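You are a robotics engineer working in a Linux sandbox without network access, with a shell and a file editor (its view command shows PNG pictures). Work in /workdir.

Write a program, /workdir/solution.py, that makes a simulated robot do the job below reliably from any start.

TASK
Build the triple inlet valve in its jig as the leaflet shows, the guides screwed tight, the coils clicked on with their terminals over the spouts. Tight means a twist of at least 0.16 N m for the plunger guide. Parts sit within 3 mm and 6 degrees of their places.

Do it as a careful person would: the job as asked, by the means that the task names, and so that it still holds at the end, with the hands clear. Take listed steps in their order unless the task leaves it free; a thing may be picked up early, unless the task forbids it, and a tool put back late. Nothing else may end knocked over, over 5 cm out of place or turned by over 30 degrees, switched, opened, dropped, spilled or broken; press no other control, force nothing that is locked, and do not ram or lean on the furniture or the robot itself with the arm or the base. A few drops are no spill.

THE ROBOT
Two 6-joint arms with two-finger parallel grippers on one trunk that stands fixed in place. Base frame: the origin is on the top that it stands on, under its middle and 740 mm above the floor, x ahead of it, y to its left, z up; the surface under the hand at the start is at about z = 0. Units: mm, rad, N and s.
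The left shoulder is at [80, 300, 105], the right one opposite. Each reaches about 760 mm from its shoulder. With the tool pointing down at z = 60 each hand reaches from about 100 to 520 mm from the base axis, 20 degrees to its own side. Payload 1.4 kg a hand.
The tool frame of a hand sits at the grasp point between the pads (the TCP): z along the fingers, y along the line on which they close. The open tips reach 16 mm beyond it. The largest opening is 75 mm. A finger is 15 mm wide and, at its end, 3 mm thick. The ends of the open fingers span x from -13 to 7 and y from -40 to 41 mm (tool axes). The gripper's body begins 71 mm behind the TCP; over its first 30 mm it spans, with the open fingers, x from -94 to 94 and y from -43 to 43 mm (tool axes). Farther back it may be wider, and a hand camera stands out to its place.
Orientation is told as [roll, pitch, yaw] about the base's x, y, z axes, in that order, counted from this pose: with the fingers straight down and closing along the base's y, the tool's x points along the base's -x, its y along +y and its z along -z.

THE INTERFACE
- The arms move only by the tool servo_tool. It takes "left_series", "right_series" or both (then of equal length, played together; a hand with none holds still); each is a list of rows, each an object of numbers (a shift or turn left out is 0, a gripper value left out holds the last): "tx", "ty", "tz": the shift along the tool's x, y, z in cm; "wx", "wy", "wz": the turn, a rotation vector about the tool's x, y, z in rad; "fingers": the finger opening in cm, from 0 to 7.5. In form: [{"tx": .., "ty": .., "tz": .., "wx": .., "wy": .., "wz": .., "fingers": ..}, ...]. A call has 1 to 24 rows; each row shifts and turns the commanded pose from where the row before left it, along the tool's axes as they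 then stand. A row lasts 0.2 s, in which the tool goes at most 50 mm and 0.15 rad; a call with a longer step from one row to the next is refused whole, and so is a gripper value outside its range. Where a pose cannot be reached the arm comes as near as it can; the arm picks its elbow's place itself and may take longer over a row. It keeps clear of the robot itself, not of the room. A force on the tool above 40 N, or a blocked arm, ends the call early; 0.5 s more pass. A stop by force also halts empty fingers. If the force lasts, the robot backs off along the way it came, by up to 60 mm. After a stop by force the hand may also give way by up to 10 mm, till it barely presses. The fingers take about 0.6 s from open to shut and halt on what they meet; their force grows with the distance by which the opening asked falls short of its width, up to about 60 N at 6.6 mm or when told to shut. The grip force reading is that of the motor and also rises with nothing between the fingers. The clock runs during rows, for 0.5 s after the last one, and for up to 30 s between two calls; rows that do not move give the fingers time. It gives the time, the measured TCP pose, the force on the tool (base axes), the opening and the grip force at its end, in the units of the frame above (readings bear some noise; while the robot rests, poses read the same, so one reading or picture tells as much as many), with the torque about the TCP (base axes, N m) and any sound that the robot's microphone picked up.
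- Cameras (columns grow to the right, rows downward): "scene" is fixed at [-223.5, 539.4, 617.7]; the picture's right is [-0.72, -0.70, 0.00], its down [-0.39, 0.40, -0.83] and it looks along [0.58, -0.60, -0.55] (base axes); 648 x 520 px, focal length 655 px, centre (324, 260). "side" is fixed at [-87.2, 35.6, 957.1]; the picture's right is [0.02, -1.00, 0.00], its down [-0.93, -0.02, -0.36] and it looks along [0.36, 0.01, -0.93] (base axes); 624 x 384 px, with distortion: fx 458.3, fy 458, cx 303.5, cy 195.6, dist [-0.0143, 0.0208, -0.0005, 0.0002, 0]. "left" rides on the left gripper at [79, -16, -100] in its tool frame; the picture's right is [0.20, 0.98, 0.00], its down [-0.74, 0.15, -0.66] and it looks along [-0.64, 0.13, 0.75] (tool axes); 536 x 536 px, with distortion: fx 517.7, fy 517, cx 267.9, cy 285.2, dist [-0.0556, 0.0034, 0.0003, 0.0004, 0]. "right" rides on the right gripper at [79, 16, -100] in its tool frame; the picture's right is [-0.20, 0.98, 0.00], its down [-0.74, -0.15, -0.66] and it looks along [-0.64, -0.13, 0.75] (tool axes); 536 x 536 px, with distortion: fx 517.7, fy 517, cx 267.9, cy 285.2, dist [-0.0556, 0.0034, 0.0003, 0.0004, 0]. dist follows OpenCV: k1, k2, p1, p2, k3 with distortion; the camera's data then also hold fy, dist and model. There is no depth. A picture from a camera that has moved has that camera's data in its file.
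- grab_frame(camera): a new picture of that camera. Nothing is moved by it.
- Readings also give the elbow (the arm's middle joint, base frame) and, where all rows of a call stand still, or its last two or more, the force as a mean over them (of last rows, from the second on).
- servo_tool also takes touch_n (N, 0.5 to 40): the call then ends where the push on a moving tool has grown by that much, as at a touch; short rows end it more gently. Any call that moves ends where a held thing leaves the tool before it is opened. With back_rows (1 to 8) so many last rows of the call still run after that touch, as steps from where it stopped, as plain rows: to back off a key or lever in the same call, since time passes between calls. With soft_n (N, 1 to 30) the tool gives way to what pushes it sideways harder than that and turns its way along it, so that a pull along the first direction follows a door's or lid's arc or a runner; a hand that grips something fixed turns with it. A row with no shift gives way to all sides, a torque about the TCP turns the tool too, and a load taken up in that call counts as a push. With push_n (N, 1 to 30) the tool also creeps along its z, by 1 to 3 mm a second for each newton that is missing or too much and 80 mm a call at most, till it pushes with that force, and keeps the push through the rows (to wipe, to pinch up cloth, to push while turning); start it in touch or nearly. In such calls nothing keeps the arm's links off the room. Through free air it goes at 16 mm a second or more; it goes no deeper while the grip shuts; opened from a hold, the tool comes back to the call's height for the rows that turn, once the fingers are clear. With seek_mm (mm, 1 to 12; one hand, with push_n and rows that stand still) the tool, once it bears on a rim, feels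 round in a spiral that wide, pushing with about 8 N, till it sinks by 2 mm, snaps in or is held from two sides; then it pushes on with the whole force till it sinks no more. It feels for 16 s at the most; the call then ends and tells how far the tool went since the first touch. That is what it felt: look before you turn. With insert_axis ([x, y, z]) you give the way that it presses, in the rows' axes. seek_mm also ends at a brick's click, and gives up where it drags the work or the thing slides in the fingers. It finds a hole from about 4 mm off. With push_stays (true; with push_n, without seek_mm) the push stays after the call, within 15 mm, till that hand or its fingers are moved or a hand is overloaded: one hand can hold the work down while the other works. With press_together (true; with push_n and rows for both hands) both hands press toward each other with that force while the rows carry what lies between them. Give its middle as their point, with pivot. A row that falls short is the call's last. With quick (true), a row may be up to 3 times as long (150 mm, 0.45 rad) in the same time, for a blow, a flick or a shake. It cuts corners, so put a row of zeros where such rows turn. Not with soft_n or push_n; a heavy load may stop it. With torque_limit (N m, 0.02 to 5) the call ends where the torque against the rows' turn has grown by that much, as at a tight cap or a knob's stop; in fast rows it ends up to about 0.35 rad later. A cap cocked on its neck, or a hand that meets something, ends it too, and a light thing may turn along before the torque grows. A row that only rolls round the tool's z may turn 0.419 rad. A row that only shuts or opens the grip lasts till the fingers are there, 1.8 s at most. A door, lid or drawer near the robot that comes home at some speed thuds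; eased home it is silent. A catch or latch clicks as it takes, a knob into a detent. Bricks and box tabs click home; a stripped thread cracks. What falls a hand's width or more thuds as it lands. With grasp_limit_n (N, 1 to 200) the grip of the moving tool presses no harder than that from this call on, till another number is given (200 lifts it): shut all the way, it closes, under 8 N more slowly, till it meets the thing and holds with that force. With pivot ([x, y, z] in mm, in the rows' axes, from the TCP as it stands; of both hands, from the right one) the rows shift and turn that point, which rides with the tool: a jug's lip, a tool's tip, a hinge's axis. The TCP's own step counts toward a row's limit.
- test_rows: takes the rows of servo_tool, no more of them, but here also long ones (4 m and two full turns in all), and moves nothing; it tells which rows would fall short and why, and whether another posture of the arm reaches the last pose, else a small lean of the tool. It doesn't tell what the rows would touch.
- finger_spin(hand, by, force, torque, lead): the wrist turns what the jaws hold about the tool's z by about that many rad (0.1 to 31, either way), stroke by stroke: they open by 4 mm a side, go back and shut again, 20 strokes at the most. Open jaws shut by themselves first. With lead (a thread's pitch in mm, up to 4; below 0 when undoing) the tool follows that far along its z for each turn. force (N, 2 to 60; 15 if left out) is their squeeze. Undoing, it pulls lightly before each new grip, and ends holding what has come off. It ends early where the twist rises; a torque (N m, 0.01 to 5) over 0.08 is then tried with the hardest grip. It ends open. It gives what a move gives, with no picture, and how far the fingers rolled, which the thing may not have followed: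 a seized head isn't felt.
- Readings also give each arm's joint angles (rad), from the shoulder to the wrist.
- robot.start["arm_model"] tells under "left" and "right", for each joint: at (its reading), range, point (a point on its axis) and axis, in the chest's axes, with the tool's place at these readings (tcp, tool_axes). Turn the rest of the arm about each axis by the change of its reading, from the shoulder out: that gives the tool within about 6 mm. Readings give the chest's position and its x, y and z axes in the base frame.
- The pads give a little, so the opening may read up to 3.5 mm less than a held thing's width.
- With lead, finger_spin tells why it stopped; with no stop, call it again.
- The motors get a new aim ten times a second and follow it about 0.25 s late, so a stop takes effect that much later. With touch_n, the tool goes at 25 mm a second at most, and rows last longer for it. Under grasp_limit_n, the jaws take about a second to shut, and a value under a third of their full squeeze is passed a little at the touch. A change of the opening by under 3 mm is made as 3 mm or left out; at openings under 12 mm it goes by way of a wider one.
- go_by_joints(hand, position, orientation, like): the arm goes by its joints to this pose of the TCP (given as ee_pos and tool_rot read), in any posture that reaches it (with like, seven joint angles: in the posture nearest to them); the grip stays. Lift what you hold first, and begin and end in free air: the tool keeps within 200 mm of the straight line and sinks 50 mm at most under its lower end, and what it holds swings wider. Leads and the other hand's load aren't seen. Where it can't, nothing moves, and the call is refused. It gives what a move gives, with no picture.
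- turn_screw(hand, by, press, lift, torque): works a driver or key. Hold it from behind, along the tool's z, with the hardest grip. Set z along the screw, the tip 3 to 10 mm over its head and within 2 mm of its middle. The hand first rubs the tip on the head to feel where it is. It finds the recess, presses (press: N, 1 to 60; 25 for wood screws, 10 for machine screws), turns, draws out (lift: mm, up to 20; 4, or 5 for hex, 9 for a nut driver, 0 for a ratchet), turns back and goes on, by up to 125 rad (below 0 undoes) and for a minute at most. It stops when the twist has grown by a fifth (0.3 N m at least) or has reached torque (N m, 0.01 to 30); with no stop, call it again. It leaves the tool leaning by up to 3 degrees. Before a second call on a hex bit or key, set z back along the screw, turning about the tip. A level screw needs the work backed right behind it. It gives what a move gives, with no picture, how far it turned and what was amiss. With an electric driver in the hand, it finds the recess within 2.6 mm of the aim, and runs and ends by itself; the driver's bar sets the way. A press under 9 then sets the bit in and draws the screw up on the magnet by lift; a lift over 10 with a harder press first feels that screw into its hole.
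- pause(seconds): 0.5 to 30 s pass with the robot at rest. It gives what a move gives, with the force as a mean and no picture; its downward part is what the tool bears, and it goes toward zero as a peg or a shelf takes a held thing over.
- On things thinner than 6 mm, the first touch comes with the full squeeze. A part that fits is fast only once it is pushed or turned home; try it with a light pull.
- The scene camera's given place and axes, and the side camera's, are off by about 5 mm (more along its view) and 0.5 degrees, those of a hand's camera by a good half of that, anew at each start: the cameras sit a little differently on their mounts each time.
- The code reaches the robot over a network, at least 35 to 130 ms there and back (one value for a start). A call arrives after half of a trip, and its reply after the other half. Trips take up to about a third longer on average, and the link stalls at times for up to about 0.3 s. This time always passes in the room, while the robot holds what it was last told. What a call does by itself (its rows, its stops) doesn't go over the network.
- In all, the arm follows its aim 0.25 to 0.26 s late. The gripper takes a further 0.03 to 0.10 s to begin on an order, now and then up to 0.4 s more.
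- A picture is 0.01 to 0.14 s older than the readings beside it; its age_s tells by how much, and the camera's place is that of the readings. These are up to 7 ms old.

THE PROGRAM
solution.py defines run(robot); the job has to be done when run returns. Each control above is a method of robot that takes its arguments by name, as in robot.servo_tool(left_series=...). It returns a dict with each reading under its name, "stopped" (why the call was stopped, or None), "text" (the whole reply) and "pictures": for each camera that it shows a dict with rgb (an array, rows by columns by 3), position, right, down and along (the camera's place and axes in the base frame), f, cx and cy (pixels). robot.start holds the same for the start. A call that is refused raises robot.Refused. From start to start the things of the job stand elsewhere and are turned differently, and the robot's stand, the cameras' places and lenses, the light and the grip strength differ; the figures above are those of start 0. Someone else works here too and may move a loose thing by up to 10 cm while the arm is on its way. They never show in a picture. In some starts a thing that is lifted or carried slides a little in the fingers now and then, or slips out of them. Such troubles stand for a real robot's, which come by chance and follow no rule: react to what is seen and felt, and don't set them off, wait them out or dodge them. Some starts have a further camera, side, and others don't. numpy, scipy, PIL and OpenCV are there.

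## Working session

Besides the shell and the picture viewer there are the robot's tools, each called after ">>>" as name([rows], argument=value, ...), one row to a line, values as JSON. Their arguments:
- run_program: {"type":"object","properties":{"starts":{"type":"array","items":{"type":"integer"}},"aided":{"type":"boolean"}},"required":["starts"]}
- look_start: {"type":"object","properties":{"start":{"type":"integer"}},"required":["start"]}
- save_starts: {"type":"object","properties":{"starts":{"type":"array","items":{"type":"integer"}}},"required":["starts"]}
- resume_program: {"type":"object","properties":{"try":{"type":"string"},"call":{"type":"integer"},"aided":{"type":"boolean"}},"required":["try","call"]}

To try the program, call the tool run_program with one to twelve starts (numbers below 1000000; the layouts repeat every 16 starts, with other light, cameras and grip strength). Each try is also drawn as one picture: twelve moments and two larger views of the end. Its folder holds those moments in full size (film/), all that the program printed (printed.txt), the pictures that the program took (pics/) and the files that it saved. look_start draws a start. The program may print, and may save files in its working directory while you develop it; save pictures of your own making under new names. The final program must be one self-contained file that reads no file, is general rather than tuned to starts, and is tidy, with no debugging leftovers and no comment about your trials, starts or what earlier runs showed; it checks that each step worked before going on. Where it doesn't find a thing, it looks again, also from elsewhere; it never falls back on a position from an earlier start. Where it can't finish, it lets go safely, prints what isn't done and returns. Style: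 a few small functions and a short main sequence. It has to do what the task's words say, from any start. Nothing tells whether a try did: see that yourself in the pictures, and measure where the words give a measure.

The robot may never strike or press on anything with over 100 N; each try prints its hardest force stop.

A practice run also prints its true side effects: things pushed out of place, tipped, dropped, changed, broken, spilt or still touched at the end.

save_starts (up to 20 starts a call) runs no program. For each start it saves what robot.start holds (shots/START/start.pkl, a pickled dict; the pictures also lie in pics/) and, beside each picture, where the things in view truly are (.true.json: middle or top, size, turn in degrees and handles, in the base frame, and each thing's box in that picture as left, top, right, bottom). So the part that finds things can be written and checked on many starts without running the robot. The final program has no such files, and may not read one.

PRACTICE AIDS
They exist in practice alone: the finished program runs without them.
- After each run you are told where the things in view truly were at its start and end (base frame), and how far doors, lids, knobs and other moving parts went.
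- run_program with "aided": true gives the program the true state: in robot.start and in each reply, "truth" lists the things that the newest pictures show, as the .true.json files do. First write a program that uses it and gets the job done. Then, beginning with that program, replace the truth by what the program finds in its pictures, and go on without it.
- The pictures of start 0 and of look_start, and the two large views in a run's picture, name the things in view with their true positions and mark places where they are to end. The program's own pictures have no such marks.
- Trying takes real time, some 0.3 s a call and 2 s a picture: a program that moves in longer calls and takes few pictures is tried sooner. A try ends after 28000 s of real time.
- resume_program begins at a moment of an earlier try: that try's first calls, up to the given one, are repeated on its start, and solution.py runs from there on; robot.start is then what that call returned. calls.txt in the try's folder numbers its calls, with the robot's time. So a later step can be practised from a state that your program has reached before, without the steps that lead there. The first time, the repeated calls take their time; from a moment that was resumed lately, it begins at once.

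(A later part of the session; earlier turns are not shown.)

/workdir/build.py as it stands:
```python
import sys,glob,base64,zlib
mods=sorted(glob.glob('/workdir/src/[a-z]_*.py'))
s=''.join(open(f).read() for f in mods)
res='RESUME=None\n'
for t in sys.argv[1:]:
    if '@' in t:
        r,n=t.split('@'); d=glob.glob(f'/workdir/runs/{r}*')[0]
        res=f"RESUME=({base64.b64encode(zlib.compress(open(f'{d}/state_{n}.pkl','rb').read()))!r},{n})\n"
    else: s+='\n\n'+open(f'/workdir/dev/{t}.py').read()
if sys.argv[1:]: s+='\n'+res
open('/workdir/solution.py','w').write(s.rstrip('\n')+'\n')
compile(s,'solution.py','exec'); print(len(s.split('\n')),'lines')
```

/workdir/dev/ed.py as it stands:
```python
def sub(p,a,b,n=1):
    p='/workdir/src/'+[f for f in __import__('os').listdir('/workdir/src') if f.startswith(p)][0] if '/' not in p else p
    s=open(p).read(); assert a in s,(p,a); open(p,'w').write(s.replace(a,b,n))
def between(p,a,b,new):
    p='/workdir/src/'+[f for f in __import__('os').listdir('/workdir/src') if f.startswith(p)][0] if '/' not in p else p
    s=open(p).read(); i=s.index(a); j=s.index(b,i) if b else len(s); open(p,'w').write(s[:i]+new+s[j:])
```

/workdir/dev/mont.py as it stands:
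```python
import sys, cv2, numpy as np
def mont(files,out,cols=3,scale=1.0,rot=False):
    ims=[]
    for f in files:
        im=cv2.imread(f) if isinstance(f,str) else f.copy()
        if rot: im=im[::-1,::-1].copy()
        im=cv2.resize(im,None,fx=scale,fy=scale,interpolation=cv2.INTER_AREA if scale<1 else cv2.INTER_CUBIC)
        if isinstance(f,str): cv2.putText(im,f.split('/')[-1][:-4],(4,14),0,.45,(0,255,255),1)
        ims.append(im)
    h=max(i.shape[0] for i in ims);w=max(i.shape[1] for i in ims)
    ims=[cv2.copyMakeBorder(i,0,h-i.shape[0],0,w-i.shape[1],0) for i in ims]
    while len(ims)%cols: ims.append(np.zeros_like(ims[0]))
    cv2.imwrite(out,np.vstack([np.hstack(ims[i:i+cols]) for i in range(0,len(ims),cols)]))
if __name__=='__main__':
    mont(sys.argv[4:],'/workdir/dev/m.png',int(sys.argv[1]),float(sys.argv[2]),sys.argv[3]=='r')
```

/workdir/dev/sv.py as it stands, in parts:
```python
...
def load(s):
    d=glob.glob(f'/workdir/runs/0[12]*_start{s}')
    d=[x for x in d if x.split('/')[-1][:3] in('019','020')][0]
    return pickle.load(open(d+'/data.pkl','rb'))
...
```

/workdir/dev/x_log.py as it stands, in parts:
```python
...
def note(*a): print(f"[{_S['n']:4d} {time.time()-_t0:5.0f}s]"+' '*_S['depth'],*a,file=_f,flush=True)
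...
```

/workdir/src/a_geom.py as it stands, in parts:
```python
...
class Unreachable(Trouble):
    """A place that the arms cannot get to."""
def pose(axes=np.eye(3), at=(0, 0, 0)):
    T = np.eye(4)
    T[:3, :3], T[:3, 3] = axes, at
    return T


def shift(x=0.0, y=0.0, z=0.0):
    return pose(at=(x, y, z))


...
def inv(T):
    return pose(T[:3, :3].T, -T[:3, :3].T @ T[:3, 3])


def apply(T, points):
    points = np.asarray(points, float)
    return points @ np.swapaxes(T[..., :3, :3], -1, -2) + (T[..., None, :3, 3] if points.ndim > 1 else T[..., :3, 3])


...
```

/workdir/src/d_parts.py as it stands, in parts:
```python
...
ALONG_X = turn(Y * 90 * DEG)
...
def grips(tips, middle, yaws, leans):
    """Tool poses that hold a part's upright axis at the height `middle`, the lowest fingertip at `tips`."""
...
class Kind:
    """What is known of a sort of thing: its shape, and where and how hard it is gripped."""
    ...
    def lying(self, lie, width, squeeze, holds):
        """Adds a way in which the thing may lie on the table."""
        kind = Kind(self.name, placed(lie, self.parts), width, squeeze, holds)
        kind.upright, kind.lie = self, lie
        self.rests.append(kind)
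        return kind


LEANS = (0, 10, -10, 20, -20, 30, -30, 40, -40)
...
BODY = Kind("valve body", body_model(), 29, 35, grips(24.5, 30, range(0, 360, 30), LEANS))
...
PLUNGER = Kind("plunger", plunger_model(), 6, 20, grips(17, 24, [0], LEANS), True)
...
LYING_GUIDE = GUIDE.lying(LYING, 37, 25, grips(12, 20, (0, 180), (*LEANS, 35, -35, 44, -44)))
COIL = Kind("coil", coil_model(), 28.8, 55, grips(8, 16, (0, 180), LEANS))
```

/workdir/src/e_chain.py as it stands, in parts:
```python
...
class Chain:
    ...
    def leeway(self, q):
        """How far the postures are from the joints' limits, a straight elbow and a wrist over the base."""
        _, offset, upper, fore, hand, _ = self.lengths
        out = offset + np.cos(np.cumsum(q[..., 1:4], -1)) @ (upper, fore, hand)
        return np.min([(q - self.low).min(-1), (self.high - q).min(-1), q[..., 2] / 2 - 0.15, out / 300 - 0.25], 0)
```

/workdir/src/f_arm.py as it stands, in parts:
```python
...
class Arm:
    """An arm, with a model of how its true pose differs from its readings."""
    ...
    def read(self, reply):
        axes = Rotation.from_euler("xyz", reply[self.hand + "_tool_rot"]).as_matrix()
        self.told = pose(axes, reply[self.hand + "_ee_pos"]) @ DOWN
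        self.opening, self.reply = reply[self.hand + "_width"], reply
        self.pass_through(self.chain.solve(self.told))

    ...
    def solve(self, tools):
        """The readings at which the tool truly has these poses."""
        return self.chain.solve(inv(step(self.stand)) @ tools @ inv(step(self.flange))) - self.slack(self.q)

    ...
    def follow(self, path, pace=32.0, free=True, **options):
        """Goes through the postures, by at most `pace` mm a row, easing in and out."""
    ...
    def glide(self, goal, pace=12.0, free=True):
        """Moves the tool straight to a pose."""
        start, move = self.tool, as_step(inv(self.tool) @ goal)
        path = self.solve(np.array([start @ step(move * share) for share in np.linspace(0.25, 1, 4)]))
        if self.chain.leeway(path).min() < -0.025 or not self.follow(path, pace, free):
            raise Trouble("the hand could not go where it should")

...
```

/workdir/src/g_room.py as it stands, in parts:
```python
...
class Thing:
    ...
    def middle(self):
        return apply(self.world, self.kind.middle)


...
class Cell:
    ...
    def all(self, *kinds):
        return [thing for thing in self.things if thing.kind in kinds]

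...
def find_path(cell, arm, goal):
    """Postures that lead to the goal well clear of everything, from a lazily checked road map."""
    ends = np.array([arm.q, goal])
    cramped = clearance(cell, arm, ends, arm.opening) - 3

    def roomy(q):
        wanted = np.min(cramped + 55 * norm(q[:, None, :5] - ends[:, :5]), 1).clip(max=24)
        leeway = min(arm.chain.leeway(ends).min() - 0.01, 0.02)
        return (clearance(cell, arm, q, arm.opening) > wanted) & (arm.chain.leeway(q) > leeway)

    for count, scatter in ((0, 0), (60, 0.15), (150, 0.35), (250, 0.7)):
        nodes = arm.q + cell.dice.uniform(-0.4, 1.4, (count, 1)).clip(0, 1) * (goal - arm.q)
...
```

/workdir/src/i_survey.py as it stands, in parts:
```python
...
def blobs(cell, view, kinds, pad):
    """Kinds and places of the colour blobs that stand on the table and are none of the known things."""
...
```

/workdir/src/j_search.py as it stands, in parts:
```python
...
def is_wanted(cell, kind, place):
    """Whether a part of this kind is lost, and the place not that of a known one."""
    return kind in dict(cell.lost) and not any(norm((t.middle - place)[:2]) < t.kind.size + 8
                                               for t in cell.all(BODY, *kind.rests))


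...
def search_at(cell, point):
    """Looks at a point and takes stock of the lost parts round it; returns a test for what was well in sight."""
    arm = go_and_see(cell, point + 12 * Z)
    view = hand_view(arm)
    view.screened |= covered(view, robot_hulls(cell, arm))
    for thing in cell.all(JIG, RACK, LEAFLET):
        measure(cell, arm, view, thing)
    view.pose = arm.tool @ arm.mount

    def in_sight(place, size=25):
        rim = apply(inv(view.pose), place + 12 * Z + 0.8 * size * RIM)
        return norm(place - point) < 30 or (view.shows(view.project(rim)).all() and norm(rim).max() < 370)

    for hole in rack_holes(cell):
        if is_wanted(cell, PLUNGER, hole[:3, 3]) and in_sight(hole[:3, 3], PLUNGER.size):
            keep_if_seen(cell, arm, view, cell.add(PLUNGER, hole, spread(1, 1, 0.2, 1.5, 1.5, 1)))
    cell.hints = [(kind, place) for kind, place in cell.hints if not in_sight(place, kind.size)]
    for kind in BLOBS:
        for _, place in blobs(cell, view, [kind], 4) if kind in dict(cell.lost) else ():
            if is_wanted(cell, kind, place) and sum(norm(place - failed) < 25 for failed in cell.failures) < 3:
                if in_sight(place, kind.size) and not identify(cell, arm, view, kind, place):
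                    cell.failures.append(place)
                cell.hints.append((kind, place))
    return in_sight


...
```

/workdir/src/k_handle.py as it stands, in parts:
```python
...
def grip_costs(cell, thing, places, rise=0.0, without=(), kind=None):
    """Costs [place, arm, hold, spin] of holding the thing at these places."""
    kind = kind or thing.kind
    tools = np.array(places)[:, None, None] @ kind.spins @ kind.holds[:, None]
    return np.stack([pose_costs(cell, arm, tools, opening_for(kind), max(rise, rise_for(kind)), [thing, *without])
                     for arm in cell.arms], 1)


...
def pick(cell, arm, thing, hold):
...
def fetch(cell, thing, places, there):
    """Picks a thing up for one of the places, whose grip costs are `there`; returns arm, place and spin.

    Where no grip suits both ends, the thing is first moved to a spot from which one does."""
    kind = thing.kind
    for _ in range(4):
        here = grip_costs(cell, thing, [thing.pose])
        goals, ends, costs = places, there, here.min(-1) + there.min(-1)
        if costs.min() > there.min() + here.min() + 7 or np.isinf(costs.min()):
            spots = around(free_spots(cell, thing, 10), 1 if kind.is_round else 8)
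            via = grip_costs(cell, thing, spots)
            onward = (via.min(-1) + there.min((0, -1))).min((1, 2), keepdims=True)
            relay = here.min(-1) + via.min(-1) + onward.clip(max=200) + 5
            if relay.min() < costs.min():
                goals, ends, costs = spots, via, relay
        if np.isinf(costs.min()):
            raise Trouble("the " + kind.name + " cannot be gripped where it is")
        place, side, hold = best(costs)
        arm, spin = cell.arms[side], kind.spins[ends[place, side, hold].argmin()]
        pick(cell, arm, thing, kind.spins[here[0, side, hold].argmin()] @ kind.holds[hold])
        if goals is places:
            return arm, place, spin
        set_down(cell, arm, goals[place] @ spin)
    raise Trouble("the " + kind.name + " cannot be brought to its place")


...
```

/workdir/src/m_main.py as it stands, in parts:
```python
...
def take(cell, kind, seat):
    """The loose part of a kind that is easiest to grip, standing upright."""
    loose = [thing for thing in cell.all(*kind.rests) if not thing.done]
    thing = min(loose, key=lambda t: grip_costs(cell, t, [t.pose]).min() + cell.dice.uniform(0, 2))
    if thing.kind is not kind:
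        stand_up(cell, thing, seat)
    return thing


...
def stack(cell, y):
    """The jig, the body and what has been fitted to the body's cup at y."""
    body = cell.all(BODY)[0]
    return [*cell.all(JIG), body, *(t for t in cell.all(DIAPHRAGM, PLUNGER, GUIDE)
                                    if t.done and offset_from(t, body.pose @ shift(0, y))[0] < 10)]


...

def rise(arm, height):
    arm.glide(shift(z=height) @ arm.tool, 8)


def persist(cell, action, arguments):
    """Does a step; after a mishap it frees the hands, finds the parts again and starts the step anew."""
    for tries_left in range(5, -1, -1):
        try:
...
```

```bash
cd /workdir && grep -E "identify|TROUBLE" runs/022_start10/log.txt | cut -c1-150; sed -n '/STEP fit_diaphragm (0/,$p' runs/022_start10/log.txt | grep -v "out of view" | cut -c1-200 | head -70
```

```text
[  48    68s]   identify coil [ 396. -342.    0.] True 0.4s ['0.76@0:67', '0.75@0:67', '0.56@0:-114', '0.55@0:-114', '0.44@0:157', '0.37@0:137']
[  52    75s]   identify plunger guide [429. -15.   0.] True 0.4s ['0.61@1:8', '0.60@1:7', '0.57@1:10', '0.43@1:17', '0.22@1:-169']
[  56    82s]   identify diaphragm [366.  42.   0.] True 0.2s ['0.71@0:-0']
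[  61    90s]   identify plunger guide [ 234. -129.    0.] True 0.6s ['0.45@1:-43', '0.36@1:-47', '0.28@1:-55', '0.28@1:-179', '0.27@1:-175', '0.21@1:
[  63    93s]   identify diaphragm [177. -24.   0.] True 0.1s ['0.72@0:0']
[  63    93s]   identify plunger [129.  81.   0.] False 0.1s ['0.28@0:-0']
[  63    93s]   identify plunger [177.  96.   0.] False 0.1s ['0.30@0:-0']
[  63    93s]   identify plunger [177.  99.   0.] False 0.1s ['0.30@0:-0']
[  65    96s]   identify valve body [198. 102.   0.] True 1.0s ['0.74@0:-75', '0.54@0:105', '0.29@0:108', '0.28@0:101']
[  68   102s]   identify coil [ 246. -498.    0.] False 0.5s ['0.75@0:20', '0.70@0:-160', '0.34@0:117', '0.32@0:110']
[  68   102s]   identify plunger guide [ 165. -369.    0.] True 0.4s ['0.61@1:25', '0.60@1:25', '0.22@0:-0', '0.20@1:37', '0.19@1:-150']
[  68   102s]   identify plunger [ 264. -507.    0.] False 0.1s ['0.30@0:0']
[  72   107s]   identify diaphragm [222. 201.   0.] True 0.2s ['0.72@0:-0']
[  75   113s]   identify coil [ 402. -195.    0.] True 0.8s ['0.74@0:-116', '0.73@0:-116', '0.54@0:65']
[  77   116s]   identify coil [ 249. -501.    0.] True 0.7s ['0.71@0:20', '0.71@0:19', '0.56@0:-161', '0.55@0:-161', '0.33@0:101', '0.33@0:-78']
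[ 118   163s]  !! TROUBLE in insert : the arm was stopped on its way
[ 179   232s]  !! TROUBLE in insert : the arm was stopped on its way
[ 179   232s]  !! TROUBLE in free_hands : the hand could not go where it should
[ 163   213s] STEP fit_diaphragm (0.0,)
[ 163   213s] CHECKPOINT fit_diaphragm
[ 163   213s] find_parts
[ 163   213s] take
[ 163   214s] fetch diaphragm@[262. 166.  10.]
[ 163   214s]  pick left diaphragm@[262. 166.  10.]
[ 163   214s]   reach_for left diaphragm@[262. 166.  10.]
[ 164   215s]      fingers 27 -> 26.0 0.1 crept [ 3.99 -4.33 -0.91]
[ 167   220s]      see diaphragm ok s=0.70  (6.0 2.2 1.6 0.1 -0.0 0.0)
[ 168   221s]      glide [269. 161.  42.] err (3.1 -3.1 0.8 -0.2 -0.3 -0.4) F [0.1, 0.4, 1.5]
[ 169   222s]      see diaphragm ok s=0.68  (-0.1 -0.2 1.3 -0.0 0.0 -0.0)
[ 170   222s]      glide [269. 161.  27.] err (2.4 -2.4 0.6 -0.1 -0.1 -0.3) F [0.0, -1.0, 1.9]
[ 170   222s]   grip left diaphragm@[267. 162.  10.]
[ 171   223s]      see diaphragm ok s=0.69  (-0.2 -0.0 0.9 0.0 0.0 0.0)
[ 175   225s]      settle (2.3 -2.5 0.5 -0.1 -0.1 -0.3) -> (-0.2 -0.4 0.6 0.1 0.2 -0.2) 4
[ 176   227s]      fingers 0 -> 7.3 5.8 crept [ 1.19 -1.61  0.7 ]
[ 177   228s]     glide [271. 159.  57.] err (2.0 -2.1 -1.5 0.1 0.1 -0.2) F [0.6, 0.2, -2.2]
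[ 178   229s]     see diaphragm* ok s=0.74  (-0.4 -0.6 1.2 -0.3 0.2 0.3)
[ 178   229s] insert left 8
[ 179   232s]     >> servo_tool {} None left hand out of reach, approached as far as the arm can: row 14 (row 14: joint 4 at its end (1 is at the shoulder); short by 15.0 mm and 0.087 rad)
[ 179   232s]  !! TROUBLE in insert : the arm was stopped on its way
[ 179   232s] free_hands
[ 179   232s]  !! TROUBLE in free_hands : the hand could not go where it should
[ 179   232s] END
```

```bash
cd /workdir && grep -E "STEP|TROUBLE|>>" runs/022_start9/log.txt | cut -c1-190 | head -30; sed -n '/STEP fit_plunger (0/,/STEP fit_plunger (55/p' runs/022_start9/log.txt | grep -v "out of view" | cut -c1-150 | head -70
```

```text
[  46    65s] STEP fit_body ()
[ 105   144s] STEP fit_diaphragm (-55.0,)
[ 134   177s] STEP fit_diaphragm (0.0,)
[ 190   235s] STEP fit_diaphragm (55.0,)
[ 222   267s] STEP fit_plunger (-55.0,)
[ 253   296s] STEP fit_plunger (0.0,)
[ 277   320s] STEP fit_plunger (55.0,)
[ 277   320s]  !! TROUBLE in fetch : the plunger cannot be gripped where it is
[ 283   326s]  !! TROUBLE in fetch : the plunger cannot be gripped where it is
[ 285   328s]  !! TROUBLE in fetch : the plunger cannot be gripped where it is
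[ 287   329s]  !! TROUBLE in fetch : the plunger cannot be gripped where it is
[ 289   331s]  !! TROUBLE in fetch : the plunger cannot be gripped where it is
[ 291   333s]  !! TROUBLE in fetch : the plunger cannot be gripped where it is
[ 253   296s] STEP fit_plunger (0.0,)
[ 253   296s] CHECKPOINT fit_plunger
[ 253   296s] find_parts
[ 253   296s] take
[ 253   296s] fetch plunger@[ 356. -167.   20.]
[ 253   296s]  pick right plunger@[ 356. -167.   20.]
[ 253   296s]   reach_for right plunger@[ 356. -167.   20.]
[ 254   297s]      fingers 21 -> 21.4 0.1 crept [0.61 0.58 0.23]
[ 257   299s]      see rack ok s=0.63  (-0.0 0.0 0.2 0.0 -0.0 0.0)
[ 257   299s]      see plunger ok s=0.58  (-0.0 0.1 0.1 0.0 -0.0 0.0)
[ 258   300s]      glide [ 355. -167.   58.] err (0.0 -0.1 1.6 -0.0 -0.3 -0.2) F [-0.3, 1.1, 2.4]
[ 259   301s]      see rack ok s=0.64  (-0.1 -0.2 0.3 -0.0 0.0 -0.1)
[ 259   301s]      see plunger ok s=0.56  (-0.3 -0.1 0.4 0.0 -0.1 -0.0)
[ 260   302s]      glide [ 355. -167.   39.] err (-0.5 -0.5 -0.7 -0.3 0.2 -0.0) F [-0.7, 0.6, 1.0]
[ 260   302s]   grip right plunger@[ 356. -167.   20.]
[ 261   302s]      see rack ok s=0.64  (-0.1 -0.1 0.2 0.0 0.1 -0.1)
[ 261   302s]      see plunger ok s=0.64  (-0.1 -0.1 0.1 0.0 -0.0 -0.0)
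[ 261   302s]      settle (-0.4 -0.4 -0.7 -0.3 0.2 0.0) -> (-0.4 -0.4 -0.7 -0.3 0.2 0.0) 0
[ 262   304s]      fingers 0 -> 5.4 21.4 crept [0.01 0.14 0.3 ]
[ 263   305s]     glide [ 355. -167.   72.] err (0.1 0.1 -0.7 -0.0 0.1 0.1) F [-0.2, -0.9, -1.3]
[ 264   306s]     see plunger* ok s=0.74  (0.2 0.2 0.3 0.2 -0.4 -0.0)
[ 264   306s] insert right 9.2
[ 267   309s]    see plunger* ok s=0.81  (-0.1 -0.0 0.2 -0.0 -0.1 0.0)
[ 267   309s]    see jig ok s=0.77  (0.1 0.5 -0.5 0.1 -0.0 -0.1)
[ 267   309s]    see valve bod ok s=0.66  (0.0 -0.2 0.1 0.0 -0.1 0.0)
[ 267   309s]    see diaphragm ok s=0.64  (-0.4 -1.0 1.5 0.0 -0.0 -0.0)
[ 268   310s]    glide [307.  -4.  91.] err (1.0 0.3 1.7 0.1 -0.2 0.1) F [1.0, 1.7, 1.3]
[ 269   311s]    see plunger* ok s=0.75  (-0.0 -0.0 0.1 -0.0 -0.1 0.0)
[ 269   311s]    see jig ok s=0.74  (-0.0 0.5 -0.1 0.1 -0.0 0.1)
[ 269   311s]    see valve bod ok s=0.67  (-0.1 0.0 0.1 0.0 -0.1 0.1)
[ 269   311s]    see diaphragm ok s=0.66  (-0.5 -1.1 1.7 0.0 0.0 -0.0)
[ 269   311s]     offset [ 1.31  0.09 14.89] yaw 0.0
[ 270   312s]    settle (1.3 0.1 3.2 0.1 -0.3 0.0) -> (0.1 -0.0 -0.5 -0.3 0.3 -1.1) 1
[ 271   313s]    see plunger* ok s=0.62  (-0.2 -0.1 0.2 -0.1 0.1 0.0)
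[ 271   313s]    see jig ok s=0.74  (-0.0 -0.1 -0.2 -0.0 0.0 -0.0)
[ 271   313s]    see valve bod ok s=0.67  (-0.0 -0.0 0.1 0.0 -0.1 -0.0)
[ 271   313s]    see diaphragm ok s=0.66  (-0.6 -1.2 2.0 0.0 -0.0 0.0)
[ 271   313s]     offset [ 0.19 -0.   11.25] yaw -1.0
[ 272   314s]    glide [307.  -4.  84.] err (0.7 0.5 1.3 -0.0 0.1 0.1) F [3.5, 3.3, 1.1]
[ 272   314s]     offset [0.64 0.5  7.47] yaw 0.1
[ 273   316s]    glide [307.  -4.  77.] err (0.6 0.3 0.3 0.0 0.1 0.1) F [0.8, 1.3, 0.9]
[ 273   316s]     offset [0.56 0.3  0.25] yaw 0.1
[ 274   317s]    see plunger* ok s=0.63 WIDE (1.0 0.9 0.1 1.5 -1.9 -0.4)
[ 274   317s]    see jig ok s=0.71  (0.3 -0.0 -0.1 0.0 -0.1 -0.0)
[ 274   317s]    see valve bod ok s=0.65  (-0.1 -0.1 0.2 0.0 -0.1 -0.0)
[ 274   317s]    see diaphragm ok s=0.70  (-0.3 -0.5 1.6 0.1 -0.0 0.0)
[ 274   317s]     offset [0.11 1.3  0.28] yaw -0.4
[ 274   317s] let_go right 33.1
[ 275   318s]    fingers 15 -> 15.4 0.1 crept [-0.06  0.15  0.11]
[ 276   319s]    glide [307.  -3. 111.] err (0.5 0.8 -2.3 0.0 -0.0 -0.1) F [-2.0, -2.7, -1.8]
[ 276   319s] confirm right plunger@[308.  -2.  59.]
[ 277   320s]    see jig ok s=0.78  (0.4 0.2 -0.4 0.0 -0.1 -0.1)
[ 277   320s]    see valve bod ok s=0.64  (0.0 0.0 -0.0 0.0 0.0 -0.1)
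[ 277   320s]    see diaphragm ok s=0.71  (-0.3 -0.6 1.4 0.0 -0.0 0.0)
[ 277   320s]    see plunger ok s=0.72  (0.1 -0.1 0.0 0.0 0.0 -0.0)
[ 277   320s]     offset [ 0.03 -0.13 -0.  ] yaw 45.0
[ 277   320s] STEP fit_plunger (55.0,)
```

```bash
cd /workdir && sed -n '/STEP fit_diaphragm (-55/,/STEP fit_diaphragm (0/p' runs/022_start10/log.txt | grep -vE "out of view|see (jig|valve|rack)" | cut -c1-220 | head -32; cat > dev/st.py <<'EOF'
exec(open('/workdir/dev/lib.py').read())
def state(run,n):
    class U(pickle.Unpickler):
        def persistent_load(s,k): return None if k=='robot' else globals()[k]
    return U(open(glob.glob(f'/workdir/runs/{run}*')[0]+f'/state_{n}.pkl','rb')).load()
EOF
cat > dev/t9.py <<'EOF'
exec(open('/workdir/dev/st.py').read())
cell=state('022_start9',277)
for t in cell.things: print(t.kind.name,t.middle.round(),t.done)
p=[t for t in cell.all(PLUNGER) if not t.done][0]
print(grip_costs(cell,p,[p.pose]).min(-1))
below=stack(cell,55.); print([t.kind.name for t in below]); seat=pose(below[1].pose[:3,:3], apply(below[2].pose, 10 * Z))
print(grip_costs(cell,p,[seat],23,below).min(-1))
print(cell.arms[0].chain.low,cell.arms[0].chain.high)
EOF
python3 dev/t9.py
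```

```text
[ 104   146s] STEP fit_diaphragm (-55.0,)
[ 104   146s] CHECKPOINT fit_diaphragm
[ 104   146s] find_parts
[ 104   146s] take
[ 104   146s] fetch diaphragm@[224. 201.  10.]
[ 104   146s]  pick left diaphragm@[224. 201.  10.]
[ 104   146s]   reach_for left diaphragm@[224. 201.  10.]
[ 105   147s]      fingers 27 -> 27.1 0.1 crept [-0.84 -0.79 -1.29]
[ 108   152s]      see diaphragm ok s=0.78  (0.1 1.7 2.2 0.2 0.1 0.0)
[ 109   152s]      glide [230. 200.  42.] err (-1.6 -1.0 -0.2 -0.1 0.3 0.1) F [0.7, -0.5, 1.5]
[ 110   153s]      see diaphragm ok s=0.75  (-0.4 -0.2 2.0 0.0 -0.0 -0.0)
[ 111   153s]      glide [230. 199.  27.] err (-1.9 -0.1 -0.8 -0.1 0.3 0.0) F [1.1, 0.2, 2.0]
[ 111   153s]   grip left diaphragm@[225. 202.  10.]
[ 112   154s]      see diaphragm ok s=0.72  (-0.7 -0.3 1.1 0.1 0.1 -0.0)
[ 113   155s]      settle (-1.6 0.2 -0.9 -0.2 0.2 0.1) -> (0.4 -0.8 -0.4 -0.6 -0.5 -0.0) 1
[ 114   156s]      fingers 0 -> 7.5 5.3 crept [-0.04  0.03 -0.1 ]
[ 115   158s]     glide [230. 198.  56.] err (-0.4 0.1 -1.7 0.1 0.1 0.0) F [0.4, -0.1, -1.6]
[ 116   159s]     see diaphragm* ok s=0.73  (-0.5 -0.0 2.5 0.5 0.1 0.6)
[ 116   159s] insert left 8
[ 118   163s]     >> servo_tool {} None left hand out of reach, approached as far as the arm can: row 10 (row 10: joint 6 at its end (1 is at the shoulder); short by 13.0 mm and 0.087 rad)
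[ 118   163s]  !! TROUBLE in insert : the arm was stopped on its way
[ 118   163s] free_hands
[ 119   165s]    glide [356. -77. 153.] err (2.5 -4.4 -2.0 -0.3 -0.2 -0.1) F [-1.0, 4.8, -2.4]
[ 119   165s]  set_down left
[ 121   169s]     see diaphragm* ok s=0.75  (-0.4 0.0 1.8 0.2 0.0 0.5)
[ 122   170s]     glide [262. 161.  35.] err (3.7 -2.3 -2.7 0.4 -0.2 -0.2) F [-0.3, -0.1, 1.3]
[ 123   172s]     glide [262. 161.  26.] err (3.2 -2.3 0.8 0.1 -0.5 -0.4) F [1.4, -1.0, 1.7]
[ 123   172s]   let_go left 28.7
[ 124   173s]      fingers 21 -> 21.3 0.1 crept [ 2.09 -2.08  0.29]
[ 125   173s]      glide [268. 157.  56.] err (3.0 -3.8 -1.1 -0.2 -0.2 -0.1) F [1.6, -0.7, -2.1]
[ 126   174s]    fingers 30.3 -> 30.4 0.1 crept [ 0.32 -0.37 -0.29]
[ 127   176s]    glide [271. 153. 104.] err (1.9 -2.8 -1.8 -0.0 0.0 -0.1) F [0.2, 0.3, -1.6]
jig [308.  -1.  10.] False
rack [ 316. -166.    8.] False
leaflet [ 650. -116.  132.] False
plunger [306. -56.  59.] True
plunger [308.  -2.  59.] True
diaphragm [309.  53.  45.] True
diaphragm [307. -57.  45.] True
diaphragm [308.  -2.  45.] True
plunger guide [ 442. -101.   20.] False
plunger [ 462. -174.   15.] False
plunger guide [ 379. -285.   20.] False
valve body [306.  -2.  25.] True
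coil [ 180. -197.   12.] False
coil [ 467. -167.   12.] False
plunger guide [ 261. -379.   20.] False
coil [ 78. -64.  12.] False
[[[inf inf inf inf inf inf inf inf inf]
  [inf inf inf inf inf inf inf inf inf]]]
['jig', 'valve body', 'diaphragm']
[[[0.33 0.53 0.19 1.05 0.74 1.89 1.64 3.05 2.84]
  [1.9  0.68 0.24 1.18 0.73 2.04 1.62 3.22 2.82]]]
[-3.02 -3.11 -0.21 -1.3  -1.54 -2.06] [2.58 0.49 2.81 1.78 1.54 2.06]
```

```bash
cd /workdir && sed -n '117,119p;178,181p' runs/022_start10/calls.txt | cut -c1-400; cat >> dev/x_full.py <<'EOF'
_follow=Arm.follow
def _fo(self,path,*a,**k):
    q=self.q; r=_follow(self,path,*a,**k)
    if not r and 'out of reach' in self.reply['text']: note('FOLLOW failed',q,'->',np.array(path),'at',self.q,self.reply[self.hand+'_joint angles'])
    return r
Arm.follow=_fo
EOF
python3 build.py x_log x_full 022_start10@163
```

```text
117 242.5 s servo_tool
118 245.1 s servo_tool
119 248.1 s servo_tool
178 352.1 s grab_frame
179 355.8 s servo_tool
1747 lines
```

>>> resume_program(try="022_start10", call=163, aided=true)

```text
start 10: the program ran to its end; ended at 354 s after 15 calls; force stops 0; side effects: wj diaphragm1 is still touched; picture: runs/023_start10/film.png
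truly, at the start (base frame, mm): valve body middle [175.0, 102.0, 17.0], turned -165.0 degrees; diaphragm middle [176.0, -20.0, 10.0], turned 155.0 degrees; plunger middle [275.0, -265.0, 20.0], turned -90.0 degrees; diaphragm middle [227.0, 203.0, 10.0], turned -49.0 degrees; plunger middle [315.0, -265.0, 20.0], turned -90.0 degrees; diaphragm middle [365.0, 42.0, 10.0], turned 91.0 degrees; plunger middle [355.0, -265.0, 20.0], turned -90.0 degrees; plunger guide middle [441.0, -12.0, 14.0], turned 8.0 degrees; coil middle [397.0, -195.0, 12.0], turned 155.0 degrees; plunger guide middle [242.0, -143.0, 17.0], turned -48.0 degrees; coil middle [394.0, -361.0, 12.0], turned -23.0 degrees; plunger guide middle [177.0, -356.0, 14.0], turned 25.0 degrees; coil middle [251.0, -493.0, 12.0], turned -70.0 degrees; leaflet middle [661.0, -29.0, 133.0], turned -87.0 degrees
truly, at the end (base frame, mm): valve body middle [303.0, -100.0, 25.0], turned -90.0 degrees; diaphragm middle [304.0, -155.0, 44.0], turned -180.0 degrees; plunger middle [275.0, -265.0, 20.0], turned -90.0 degrees; diaphragm middle [356.0, 19.0, 92.0], turned -171.0 degrees; plunger middle [315.0, -265.0, 20.0], turned -90.0 degrees; diaphragm middle [365.0, 42.0, 10.0], turned 91.0 degrees; plunger middle [355.0, -265.0, 20.0], turned -90.0 degrees; plunger guide middle [441.0, -12.0, 14.0], turned 8.0 degrees; coil middle [397.0, -195.0, 12.0], turned 155.0 degrees; plunger guide middle [242.0, -143.0, 17.0], turned -48.0 degrees; coil middle [394.0, -361.0, 12.0], turned -23.0 degrees; plunger guide middle [177.0, -356.0, 14.0], turned 25.0 degrees; coil middle [251.0, -493.0, 12.0], turned -70.0 degrees; leaflet middle [661.0, -29.0, 133.0], turned -87.0 degrees
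Stopped, as the hand could not go where it should. Not done: put in the middle diaphragm; put in the left diaphragm; put in the right plunger; put in the middle plunger; put in the left plunger; set on the right guide; screw the right guide tight; set on the middle guide; screw the middle guide tight; set on the left guide; screw the left guide tight; click on the right coil; click on the middle coil; click on the left coil
```

```bash
cd /workdir && grep -E "FOLLOW|>>" runs/023_start10/log.txt | cut -c1-400
```

```text
[ 178   147s]     >> servo_tool {} None left hand out of reach, approached as far as the arm can: row 14 (row 14: joint 4 at its end (1 is at the shoulder); short by 15.0 mm and 0.087 rad)
[ 178   147s]  FOLLOW failed [-0.58 -1.27  1.57  1.45 -0.02 -0.04] -> [[-0.99 -0.73  0.51  1.83  0.29  0.7 ]] at [-0.94 -0.82  0.67  1.77  0.25  0.6 ] [0.939, 0.75, 0.0, 0.908, 1.525, 1.822, -0.602]
```

```bash
cd /workdir && python3 - <<'EOF'
exec(open('/workdir/dev/ed.py').read())
sub('k_','''        arm, spin = cell.arms[side], kind.spins[ends[place, side, hold].argmin()]
        pick(cell, arm, thing, kind.spins[here[0, side, hold].argmin()] @ kind.holds[hold])
''','''        arm, first = cell.arms[side], kind.spins[here[0, side, hold].argmin()]
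        spin = kind.spins[ends[place, side, hold].argmin()] @ inv(first)
        pick(cell, arm, thing, first @ kind.holds[hold])
''')
sub('g_','''    ends = np.array([arm.q, goal])
''','''    if arm.chain.leeway(goal) < -0.02:
        raise Unreachable("a place is out of the arm's reach")
    ends = np.array([arm.q, goal])
''')
sub('j_','''        for _, place in blobs(cell, view, [kind], 4) if kind in dict(cell.lost) else ():''','''        sought = kind in dict(cell.lost) and (kind is not PLUNGER or cell.floor == 0 or len(dict(cell.lost)) == 1)
        for _, place in blobs(cell, view, [kind], 4) if sought else ():''')
sub('j_',' or cell.floor == 0','')
sub('d_','COIL = Kind(','''LYING_PLUNGER = PLUNGER.lying(shift(-15, 0, 3.15) @ ALONG_X, 6, 20, grips(1.5, 3.15, (0, 180), (*LEANS, 45, -45)))
PLUNGER.rests.remove(PLUNGER)
COIL = Kind(''')
sub('j_','cell.all(BODY, *kind.rests))','cell.things if t.kind.upright in (kind, BODY))')
sub('m_','loose = [thing for thing in cell.all(*kind.rests) if not thing.done]','loose = [thing for thing in cell.things if thing.kind.upright is kind and not thing.done]')
sub('m_','''def rise(arm, height):
    arm.glide(shift(z=height) @ arm.tool, 8)
''','''def rise(arm, height):
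    """Lifts the hand straight up, as far as the arm allows."""
    path = arm.solve(np.array([shift(z=z) @ arm.tool for z in np.arange(5, height + 1, 5)]))
    path = list(itertools.takewhile(lambda q: arm.chain.leeway(q) > 0, path))
    if path:
        arm.follow(path, 8)
''')
EOF
grep -n "see plunger " runs/022_start9/log.txt | grep -v "see plunger g" | head -8; python3 build.py x_log x_full
```

```text
33:[  48    68s]     see plunger ok s=0.64  (0.1 0.1 -0.5 0.0 0.0 0.0)
34:[  48    68s]     see plunger NO s=0.49  (0.5 -0.1 -0.6 -0.1 -0.0 0.0)
35:[  48    68s]     see plunger ok s=0.63  (0.0 -0.0 0.1 0.1 0.1 0.0)
56:[  54    78s]     see plunger ok s=0.52  (-1.8 -6.4 -0.1 -0.0 0.0 -0.0)
322:[ 226   270s]      see plunger ok s=0.53  (0.1 0.1 -0.4 0.1 0.0 -0.0)
325:[ 228   272s]      see plunger ok s=0.56  (-0.2 -0.2 0.4 0.1 -0.0 0.0)
329:[ 230   273s]      see plunger ok s=0.67  (-0.4 0.0 0.3 -0.1 0.0 0.0)
367:[ 253   296s]    see plunger ok s=0.72  (-0.3 0.2 0.1 0.0 -0.0 -0.0)
1757 lines
```

>>> run_program(starts=[10,9], aided=true)

```text
start 10: the program ran to its end; ended at 4256 s after 1819 calls; force stops 0; side effects: none; picture: runs/024_start10/film.png
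truly, at the start (base frame, mm): valve body middle [175.0, 102.0, 17.0], turned -165.0 degrees; diaphragm middle [176.0, -20.0, 10.0], turned 155.0 degrees; plunger middle [275.0, -265.0, 20.0], turned -90.0 degrees; diaphragm middle [227.0, 203.0, 10.0], turned -49.0 degrees; plunger middle [315.0, -265.0, 20.0], turned -90.0 degrees; diaphragm middle [365.0, 42.0, 10.0], turned 91.0 degrees; plunger middle [355.0, -265.0, 20.0], turned -90.0 degrees; plunger guide middle [441.0, -12.0, 14.0], turned 8.0 degrees; coil middle [397.0, -195.0, 12.0], turned 155.0 degrees; plunger guide middle [242.0, -143.0, 17.0], turned -48.0 degrees; coil middle [394.0, -361.0, 12.0], turned -23.0 degrees; plunger guide middle [177.0, -356.0, 14.0], turned 25.0 degrees; coil middle [251.0, -493.0, 12.0], turned -70.0 degrees; leaflet middle [661.0, -29.0, 133.0], turned -87.0 degrees
truly, at the end (base frame, mm): valve body middle [303.0, -100.0, 25.0], turned -91.0 degrees; diaphragm middle [304.0, -155.0, 44.0], turned 107.0 degrees; diaphragm middle [305.0, -46.0, 44.0], turned -83.0 degrees; diaphragm middle [305.0, -101.0, 44.0], turned 92.0 degrees; plunger middle [305.0, -46.0, 59.0], turned 14.0 degrees; plunger guide middle [305.0, -100.0, 60.0], turned -164.0 degrees; coil middle [397.0, -195.0, 12.0], turned 155.0 degrees; plunger guide middle [242.0, -143.0, 17.0], turned -48.0 degrees; coil middle [394.0, -361.0, 12.0], turned -23.0 degrees; plunger guide middle [304.0, -155.0, 60.0], turned -171.0 degrees; coil middle [251.0, -493.0, 12.0], turned -70.0 degrees
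Stopped, as a plunger guide is nowhere to be seen. Not done: set on the left guide; screw the left guide tight; click on the right coil; click on the middle coil; click on the left coil

start 9: the program ran to its end; ended at 1558 s after 801 calls; force stops 0; side effects: none; picture: runs/024_start9/film.png
truly, at the start (base frame, mm): valve body middle [456.0, 186.0, 17.0], turned -20.0 degrees; diaphragm middle [199.0, 27.0, 10.0], turned -116.0 degrees; plunger middle [275.0, -165.0, 20.0], turned -90.0 degrees; diaphragm middle [383.0, -58.0, 10.0], turned 122.0 degrees; plunger middle [315.0, -165.0, 20.0], turned -90.0 degrees; diaphragm middle [418.0, 9.0, 10.0], turned -103.0 degrees; plunger middle [355.0, -165.0, 20.0], turned -90.0 degrees; plunger guide middle [262.0, -380.0, 14.0], turned -96.0 degrees; coil middle [76.0, -64.0, 12.0], turned -6.0 degrees; plunger guide middle [439.0, -102.0, 14.0], turned -127.0 degrees; coil middle [179.0, -197.0, 12.0], turned 88.0 degrees; plunger guide middle [377.0, -281.0, 14.0], turned 129.0 degrees; coil middle [465.0, -164.0, 12.0], turned 1.0 degrees; leaflet middle [646.0, -111.0, 133.0], turned -97.0 degrees
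truly, at the end (base frame, mm): valve body middle [303.0, 0.0, 25.0], turned -90.0 degrees; diaphragm middle [305.0, 1.0, 44.0], turned 168.0 degrees; diaphragm middle [305.0, 55.0, 44.0], turned 151.0 degrees; diaphragm middle [304.0, -54.0, 44.0], turned -108.0 degrees; plunger guide middle [304.0, -55.0, 60.0], turned 166.0 degrees; coil middle [76.0, -64.0, 12.0], turned -6.0 degrees; plunger guide middle [305.0, 55.0, 60.0], turned 133.0 degrees; coil middle [298.0, 0.0, 71.0], turned -91.0 degrees; plunger guide middle [305.0, 0.0, 60.0], turned -66.0 degrees; coil middle [298.0, -55.0, 71.0], turned -90.0 degrees
Stopped, as the hand could not go where it should. Not done: click on the left coil
```

```bash
cd /workdir && for s in 9 10; do grep -E "STEP|TROUBLE|>>|END" runs/024_start$s/log.txt | cut -c1-170 | head -60; done
```

```text
[  46    62s] STEP fit_body ()
[ 106   136s] STEP fit_diaphragm (-55.0,)
[ 131   165s] STEP fit_diaphragm (0.0,)
[ 167   202s] STEP fit_diaphragm (55.0,)
[ 192   231s] STEP fit_plunger (-55.0,)
[ 220   257s] STEP fit_plunger (0.0,)
[ 249   290s] STEP fit_plunger (55.0,)
[ 274   316s] STEP fit_guide (-55.0,)
[ 359   420s] STEP screw_guide (-55.0,)
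[ 406   553s]     >> servo_tool {'torque_limit': 0.15} stopped in row 16 (right hand): the torque grew by the amount asked; the commanded pose is now the measured one sto
[ 414   565s] STEP fit_guide (0.0,)
[ 465   635s] STEP screw_guide (0.0,)
[ 528   817s]     >> servo_tool {'torque_limit': 0.15} stopped in row 7 (left hand): the torque grew by the amount asked; the commanded pose is now the measured one stopp
[ 533   824s] STEP fit_guide (55.0,)
[ 589   905s] STEP screw_guide (55.0,)
[ 636  1052s]     >> servo_tool {'torque_limit': 0.15} stopped in row 24 (left hand): the torque grew by the amount asked; the commanded pose is now the measured one stop
[ 644  1068s] STEP fit_coil (-55.0,)
[ 678  1125s]     >> servo_tool {} None heard: snap
[ 681  1129s] STEP fit_coil (0.0,)
[ 720  1191s]     >> servo_tool {} None heard: snap
[ 723  1196s] STEP fit_coil (55.0,)
[ 730  1204s]       >> servo_tool {} None right hand out of reach, approached as far as the arm can: row 2 (row 2: the arm would meet the robot's body; short by 4.0 mm an
[ 730  1204s]    !! TROUBLE in reach_for : the hand could not go where it should
[ 730  1204s]   !! TROUBLE in pick : the hand could not go where it should
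[ 730  1204s]  !! TROUBLE in fetch : the hand could not go where it should
[ 743  1216s]       >> servo_tool {} None right hand out of reach, approached as far as the arm can: row 2 (row 2: the arm would meet the robot's body; short by 4.0 mm an
[ 743  1216s]    !! TROUBLE in reach_for : the hand could not go where it should
[ 743  1216s]   !! TROUBLE in pick : the hand could not go where it should
[ 743  1216s]  !! TROUBLE in fetch : the hand could not go where it should
[ 756  1227s]       >> servo_tool {} None right hand out of reach, approached as far as the arm can: row 1 (row 1: the arm would meet the robot's body; short by 3.0 mm an
[ 756  1227s]    !! TROUBLE in reach_for : the hand could not go where it should
[ 756  1227s]   !! TROUBLE in pick : the hand could not go where it should
[ 756  1227s]  !! TROUBLE in fetch : the hand could not go where it should
[ 769  1239s]       >> servo_tool {} None right hand out of reach, approached as far as the arm can: row 2 (row 2: the arm would meet the robot's body; short by 4.0 mm an
[ 769  1239s]    !! TROUBLE in reach_for : the hand could not go where it should
[ 769  1239s]   !! TROUBLE in pick : the hand could not go where it should
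[ 769  1239s]  !! TROUBLE in fetch : the hand could not go where it should
[ 782  1251s]       >> servo_tool {} None right hand out of reach, approached as far as the arm can: row 2 (row 2: the arm would meet the robot's body; short by 3.0 mm an
[ 782  1251s]    !! TROUBLE in reach_for : the hand could not go where it should
[ 782  1251s]   !! TROUBLE in pick : the hand could not go where it should
[ 782  1251s]  !! TROUBLE in fetch : the hand could not go where it should
[ 795  1263s]       >> servo_tool {} None right hand out of reach, approached as far as the arm can: row 2 (row 2: the arm would meet the robot's body; short by 4.0 mm an
[ 795  1263s]    !! TROUBLE in reach_for : the hand could not go where it should
[ 795  1263s]   !! TROUBLE in pick : the hand could not go where it should
[ 795  1263s]  !! TROUBLE in fetch : the hand could not go where it should
[ 801  1268s] END
[  46    59s] STEP fit_body ()
[ 115   144s] STEP fit_diaphragm (-55.0,)
[ 141   171s] STEP fit_diaphragm (0.0,)
[ 228   301s]  !! TROUBLE in insert : the diaphragm does not go into its place
[ 274   352s] STEP fit_diaphragm (55.0,)
[ 300   389s] STEP fit_plunger (-55.0,)
[ 323   415s] STEP fit_plunger (0.0,)
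[ 350   442s] STEP fit_plunger (55.0,)
[ 376   468s] STEP fit_guide (-55.0,)
[ 425   533s] STEP screw_guide (-55.0,)
[ 479   685s]     >> servo_tool {'torque_limit': 0.15} stopped in row 7 (right hand): the torque grew by the amount asked; the commanded pose is now the measured one stop
[ 487   699s] STEP fit_guide (0.0,)
[ 559   800s] STEP screw_guide (0.0,)
[ 611   956s]     >> servo_tool {'torque_limit': 0.15} stopped in row 8 (right hand): the torque grew by the amount asked; the commanded pose is now the measured one stop
[ 618   967s] STEP fit_guide (55.0,)
[ 621   972s]      !! TROUBLE in reach_for : the plunger guide is not where it was
[ 621   972s]     !! TROUBLE in pick : the plunger guide is not where it was
[ 621   972s]    !! TROUBLE in fetch : the plunger guide is not where it was
[ 621   972s]   !! TROUBLE in stand_up : the plunger guide is not where it was
[ 621   972s]  !! TROUBLE in take : the plunger guide is not where it was
[ 695  1067s]   !! TROUBLE in search_at : a place on the table cannot be seen
[ 697  1071s]   !! TROUBLE in search_at : a place on the table cannot be seen
[ 717  1108s]   !! TROUBLE in search_at : a place on the table cannot be seen
[ 717  1108s]   !! TROUBLE in search_at : a place on the table cannot be seen
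[ 768  1188s]   !! TROUBLE in search_at : a place on the table cannot be seen
[ 770  1191s]   !! TROUBLE in search_at : a place on the table cannot be seen
[ 770  1191s]   !! TROUBLE in search_at : a place on the table cannot be seen
[ 770  1191s]   !! TROUBLE in search_at : a place on the table cannot be seen
[ 781  1210s]   !! TROUBLE in search_at : a place on the table cannot be seen
[ 781  1210s]   !! TROUBLE in search_at : a place on the table cannot be seen
[ 795  1230s]   !! TROUBLE in search_at : a place on the table cannot be seen
[ 795  1230s]   !! TROUBLE in search_at : a place on the table cannot be seen
[ 795  1230s]   !! TROUBLE in search_at : a place on the table cannot be seen
[ 799  1235s]   !! TROUBLE in search_at : a place on the table cannot be seen
[ 799  1235s]   !! TROUBLE in search_at : a place on the table cannot be seen
[ 799  1235s]   !! TROUBLE in search_at : a place on the table cannot be seen
[ 799  1235s]   !! TROUBLE in search_at : a place on the table cannot be seen
[ 808  1248s]   !! TROUBLE in search_at : a place on the table cannot be seen
[ 815  1257s]   !! TROUBLE in search_at : a place on the table cannot be seen
[ 836  1290s]   !! TROUBLE in search_at : a place on the table cannot be seen
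[ 847  1304s]   !! TROUBLE in search_at : a place on the table cannot be seen
[ 847  1304s]   !! TROUBLE in search_at : a place on the table cannot be seen
[ 847  1304s]   !! TROUBLE in search_at : a place on the table cannot be seen
[ 852  1312s]   !! TROUBLE in search_at : a place on the table cannot be seen
[ 852  1312s]   !! TROUBLE in search_at : a place on the table cannot be seen
[ 852  1312s]   !! TROUBLE in search_at : a place on the table cannot be seen
[ 852  1312s]   !! TROUBLE in search_at : a place on the table cannot be seen
[ 852  1312s]   !! TROUBLE in search_at : a place on the table cannot be seen
[ 852  1312s]   !! TROUBLE in search_at : a place on the table cannot be seen
[ 852  1312s]   !! TROUBLE in search_at : a place on the table cannot be seen
[ 852  1312s]   !! TROUBLE in search_at : a place on the table cannot be seen
[ 852  1312s]   !! TROUBLE in search_at : a place on the table cannot be seen
[ 852  1312s]   !! TROUBLE in search_at : a place on the table cannot be seen
[ 852  1312s]   !! TROUBLE in search_at : a place on the table cannot be seen
[ 852  1312s]   !! TROUBLE in search_at : a place on the table cannot be seen
[ 852  1312s]  !! TROUBLE in find_parts : a plunger guide is nowhere to be seen
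[ 937  1411s]   !! TROUBLE in search_at : a place on the table cannot be seen
[ 940  1416s]   !! TROUBLE in search_at : a place on the table cannot be seen
[ 954  1432s]   !! TROUBLE in search_at : a place on the table cannot be seen
[ 954  1432s]   !! TROUBLE in search_at : a place on the table cannot be seen
```

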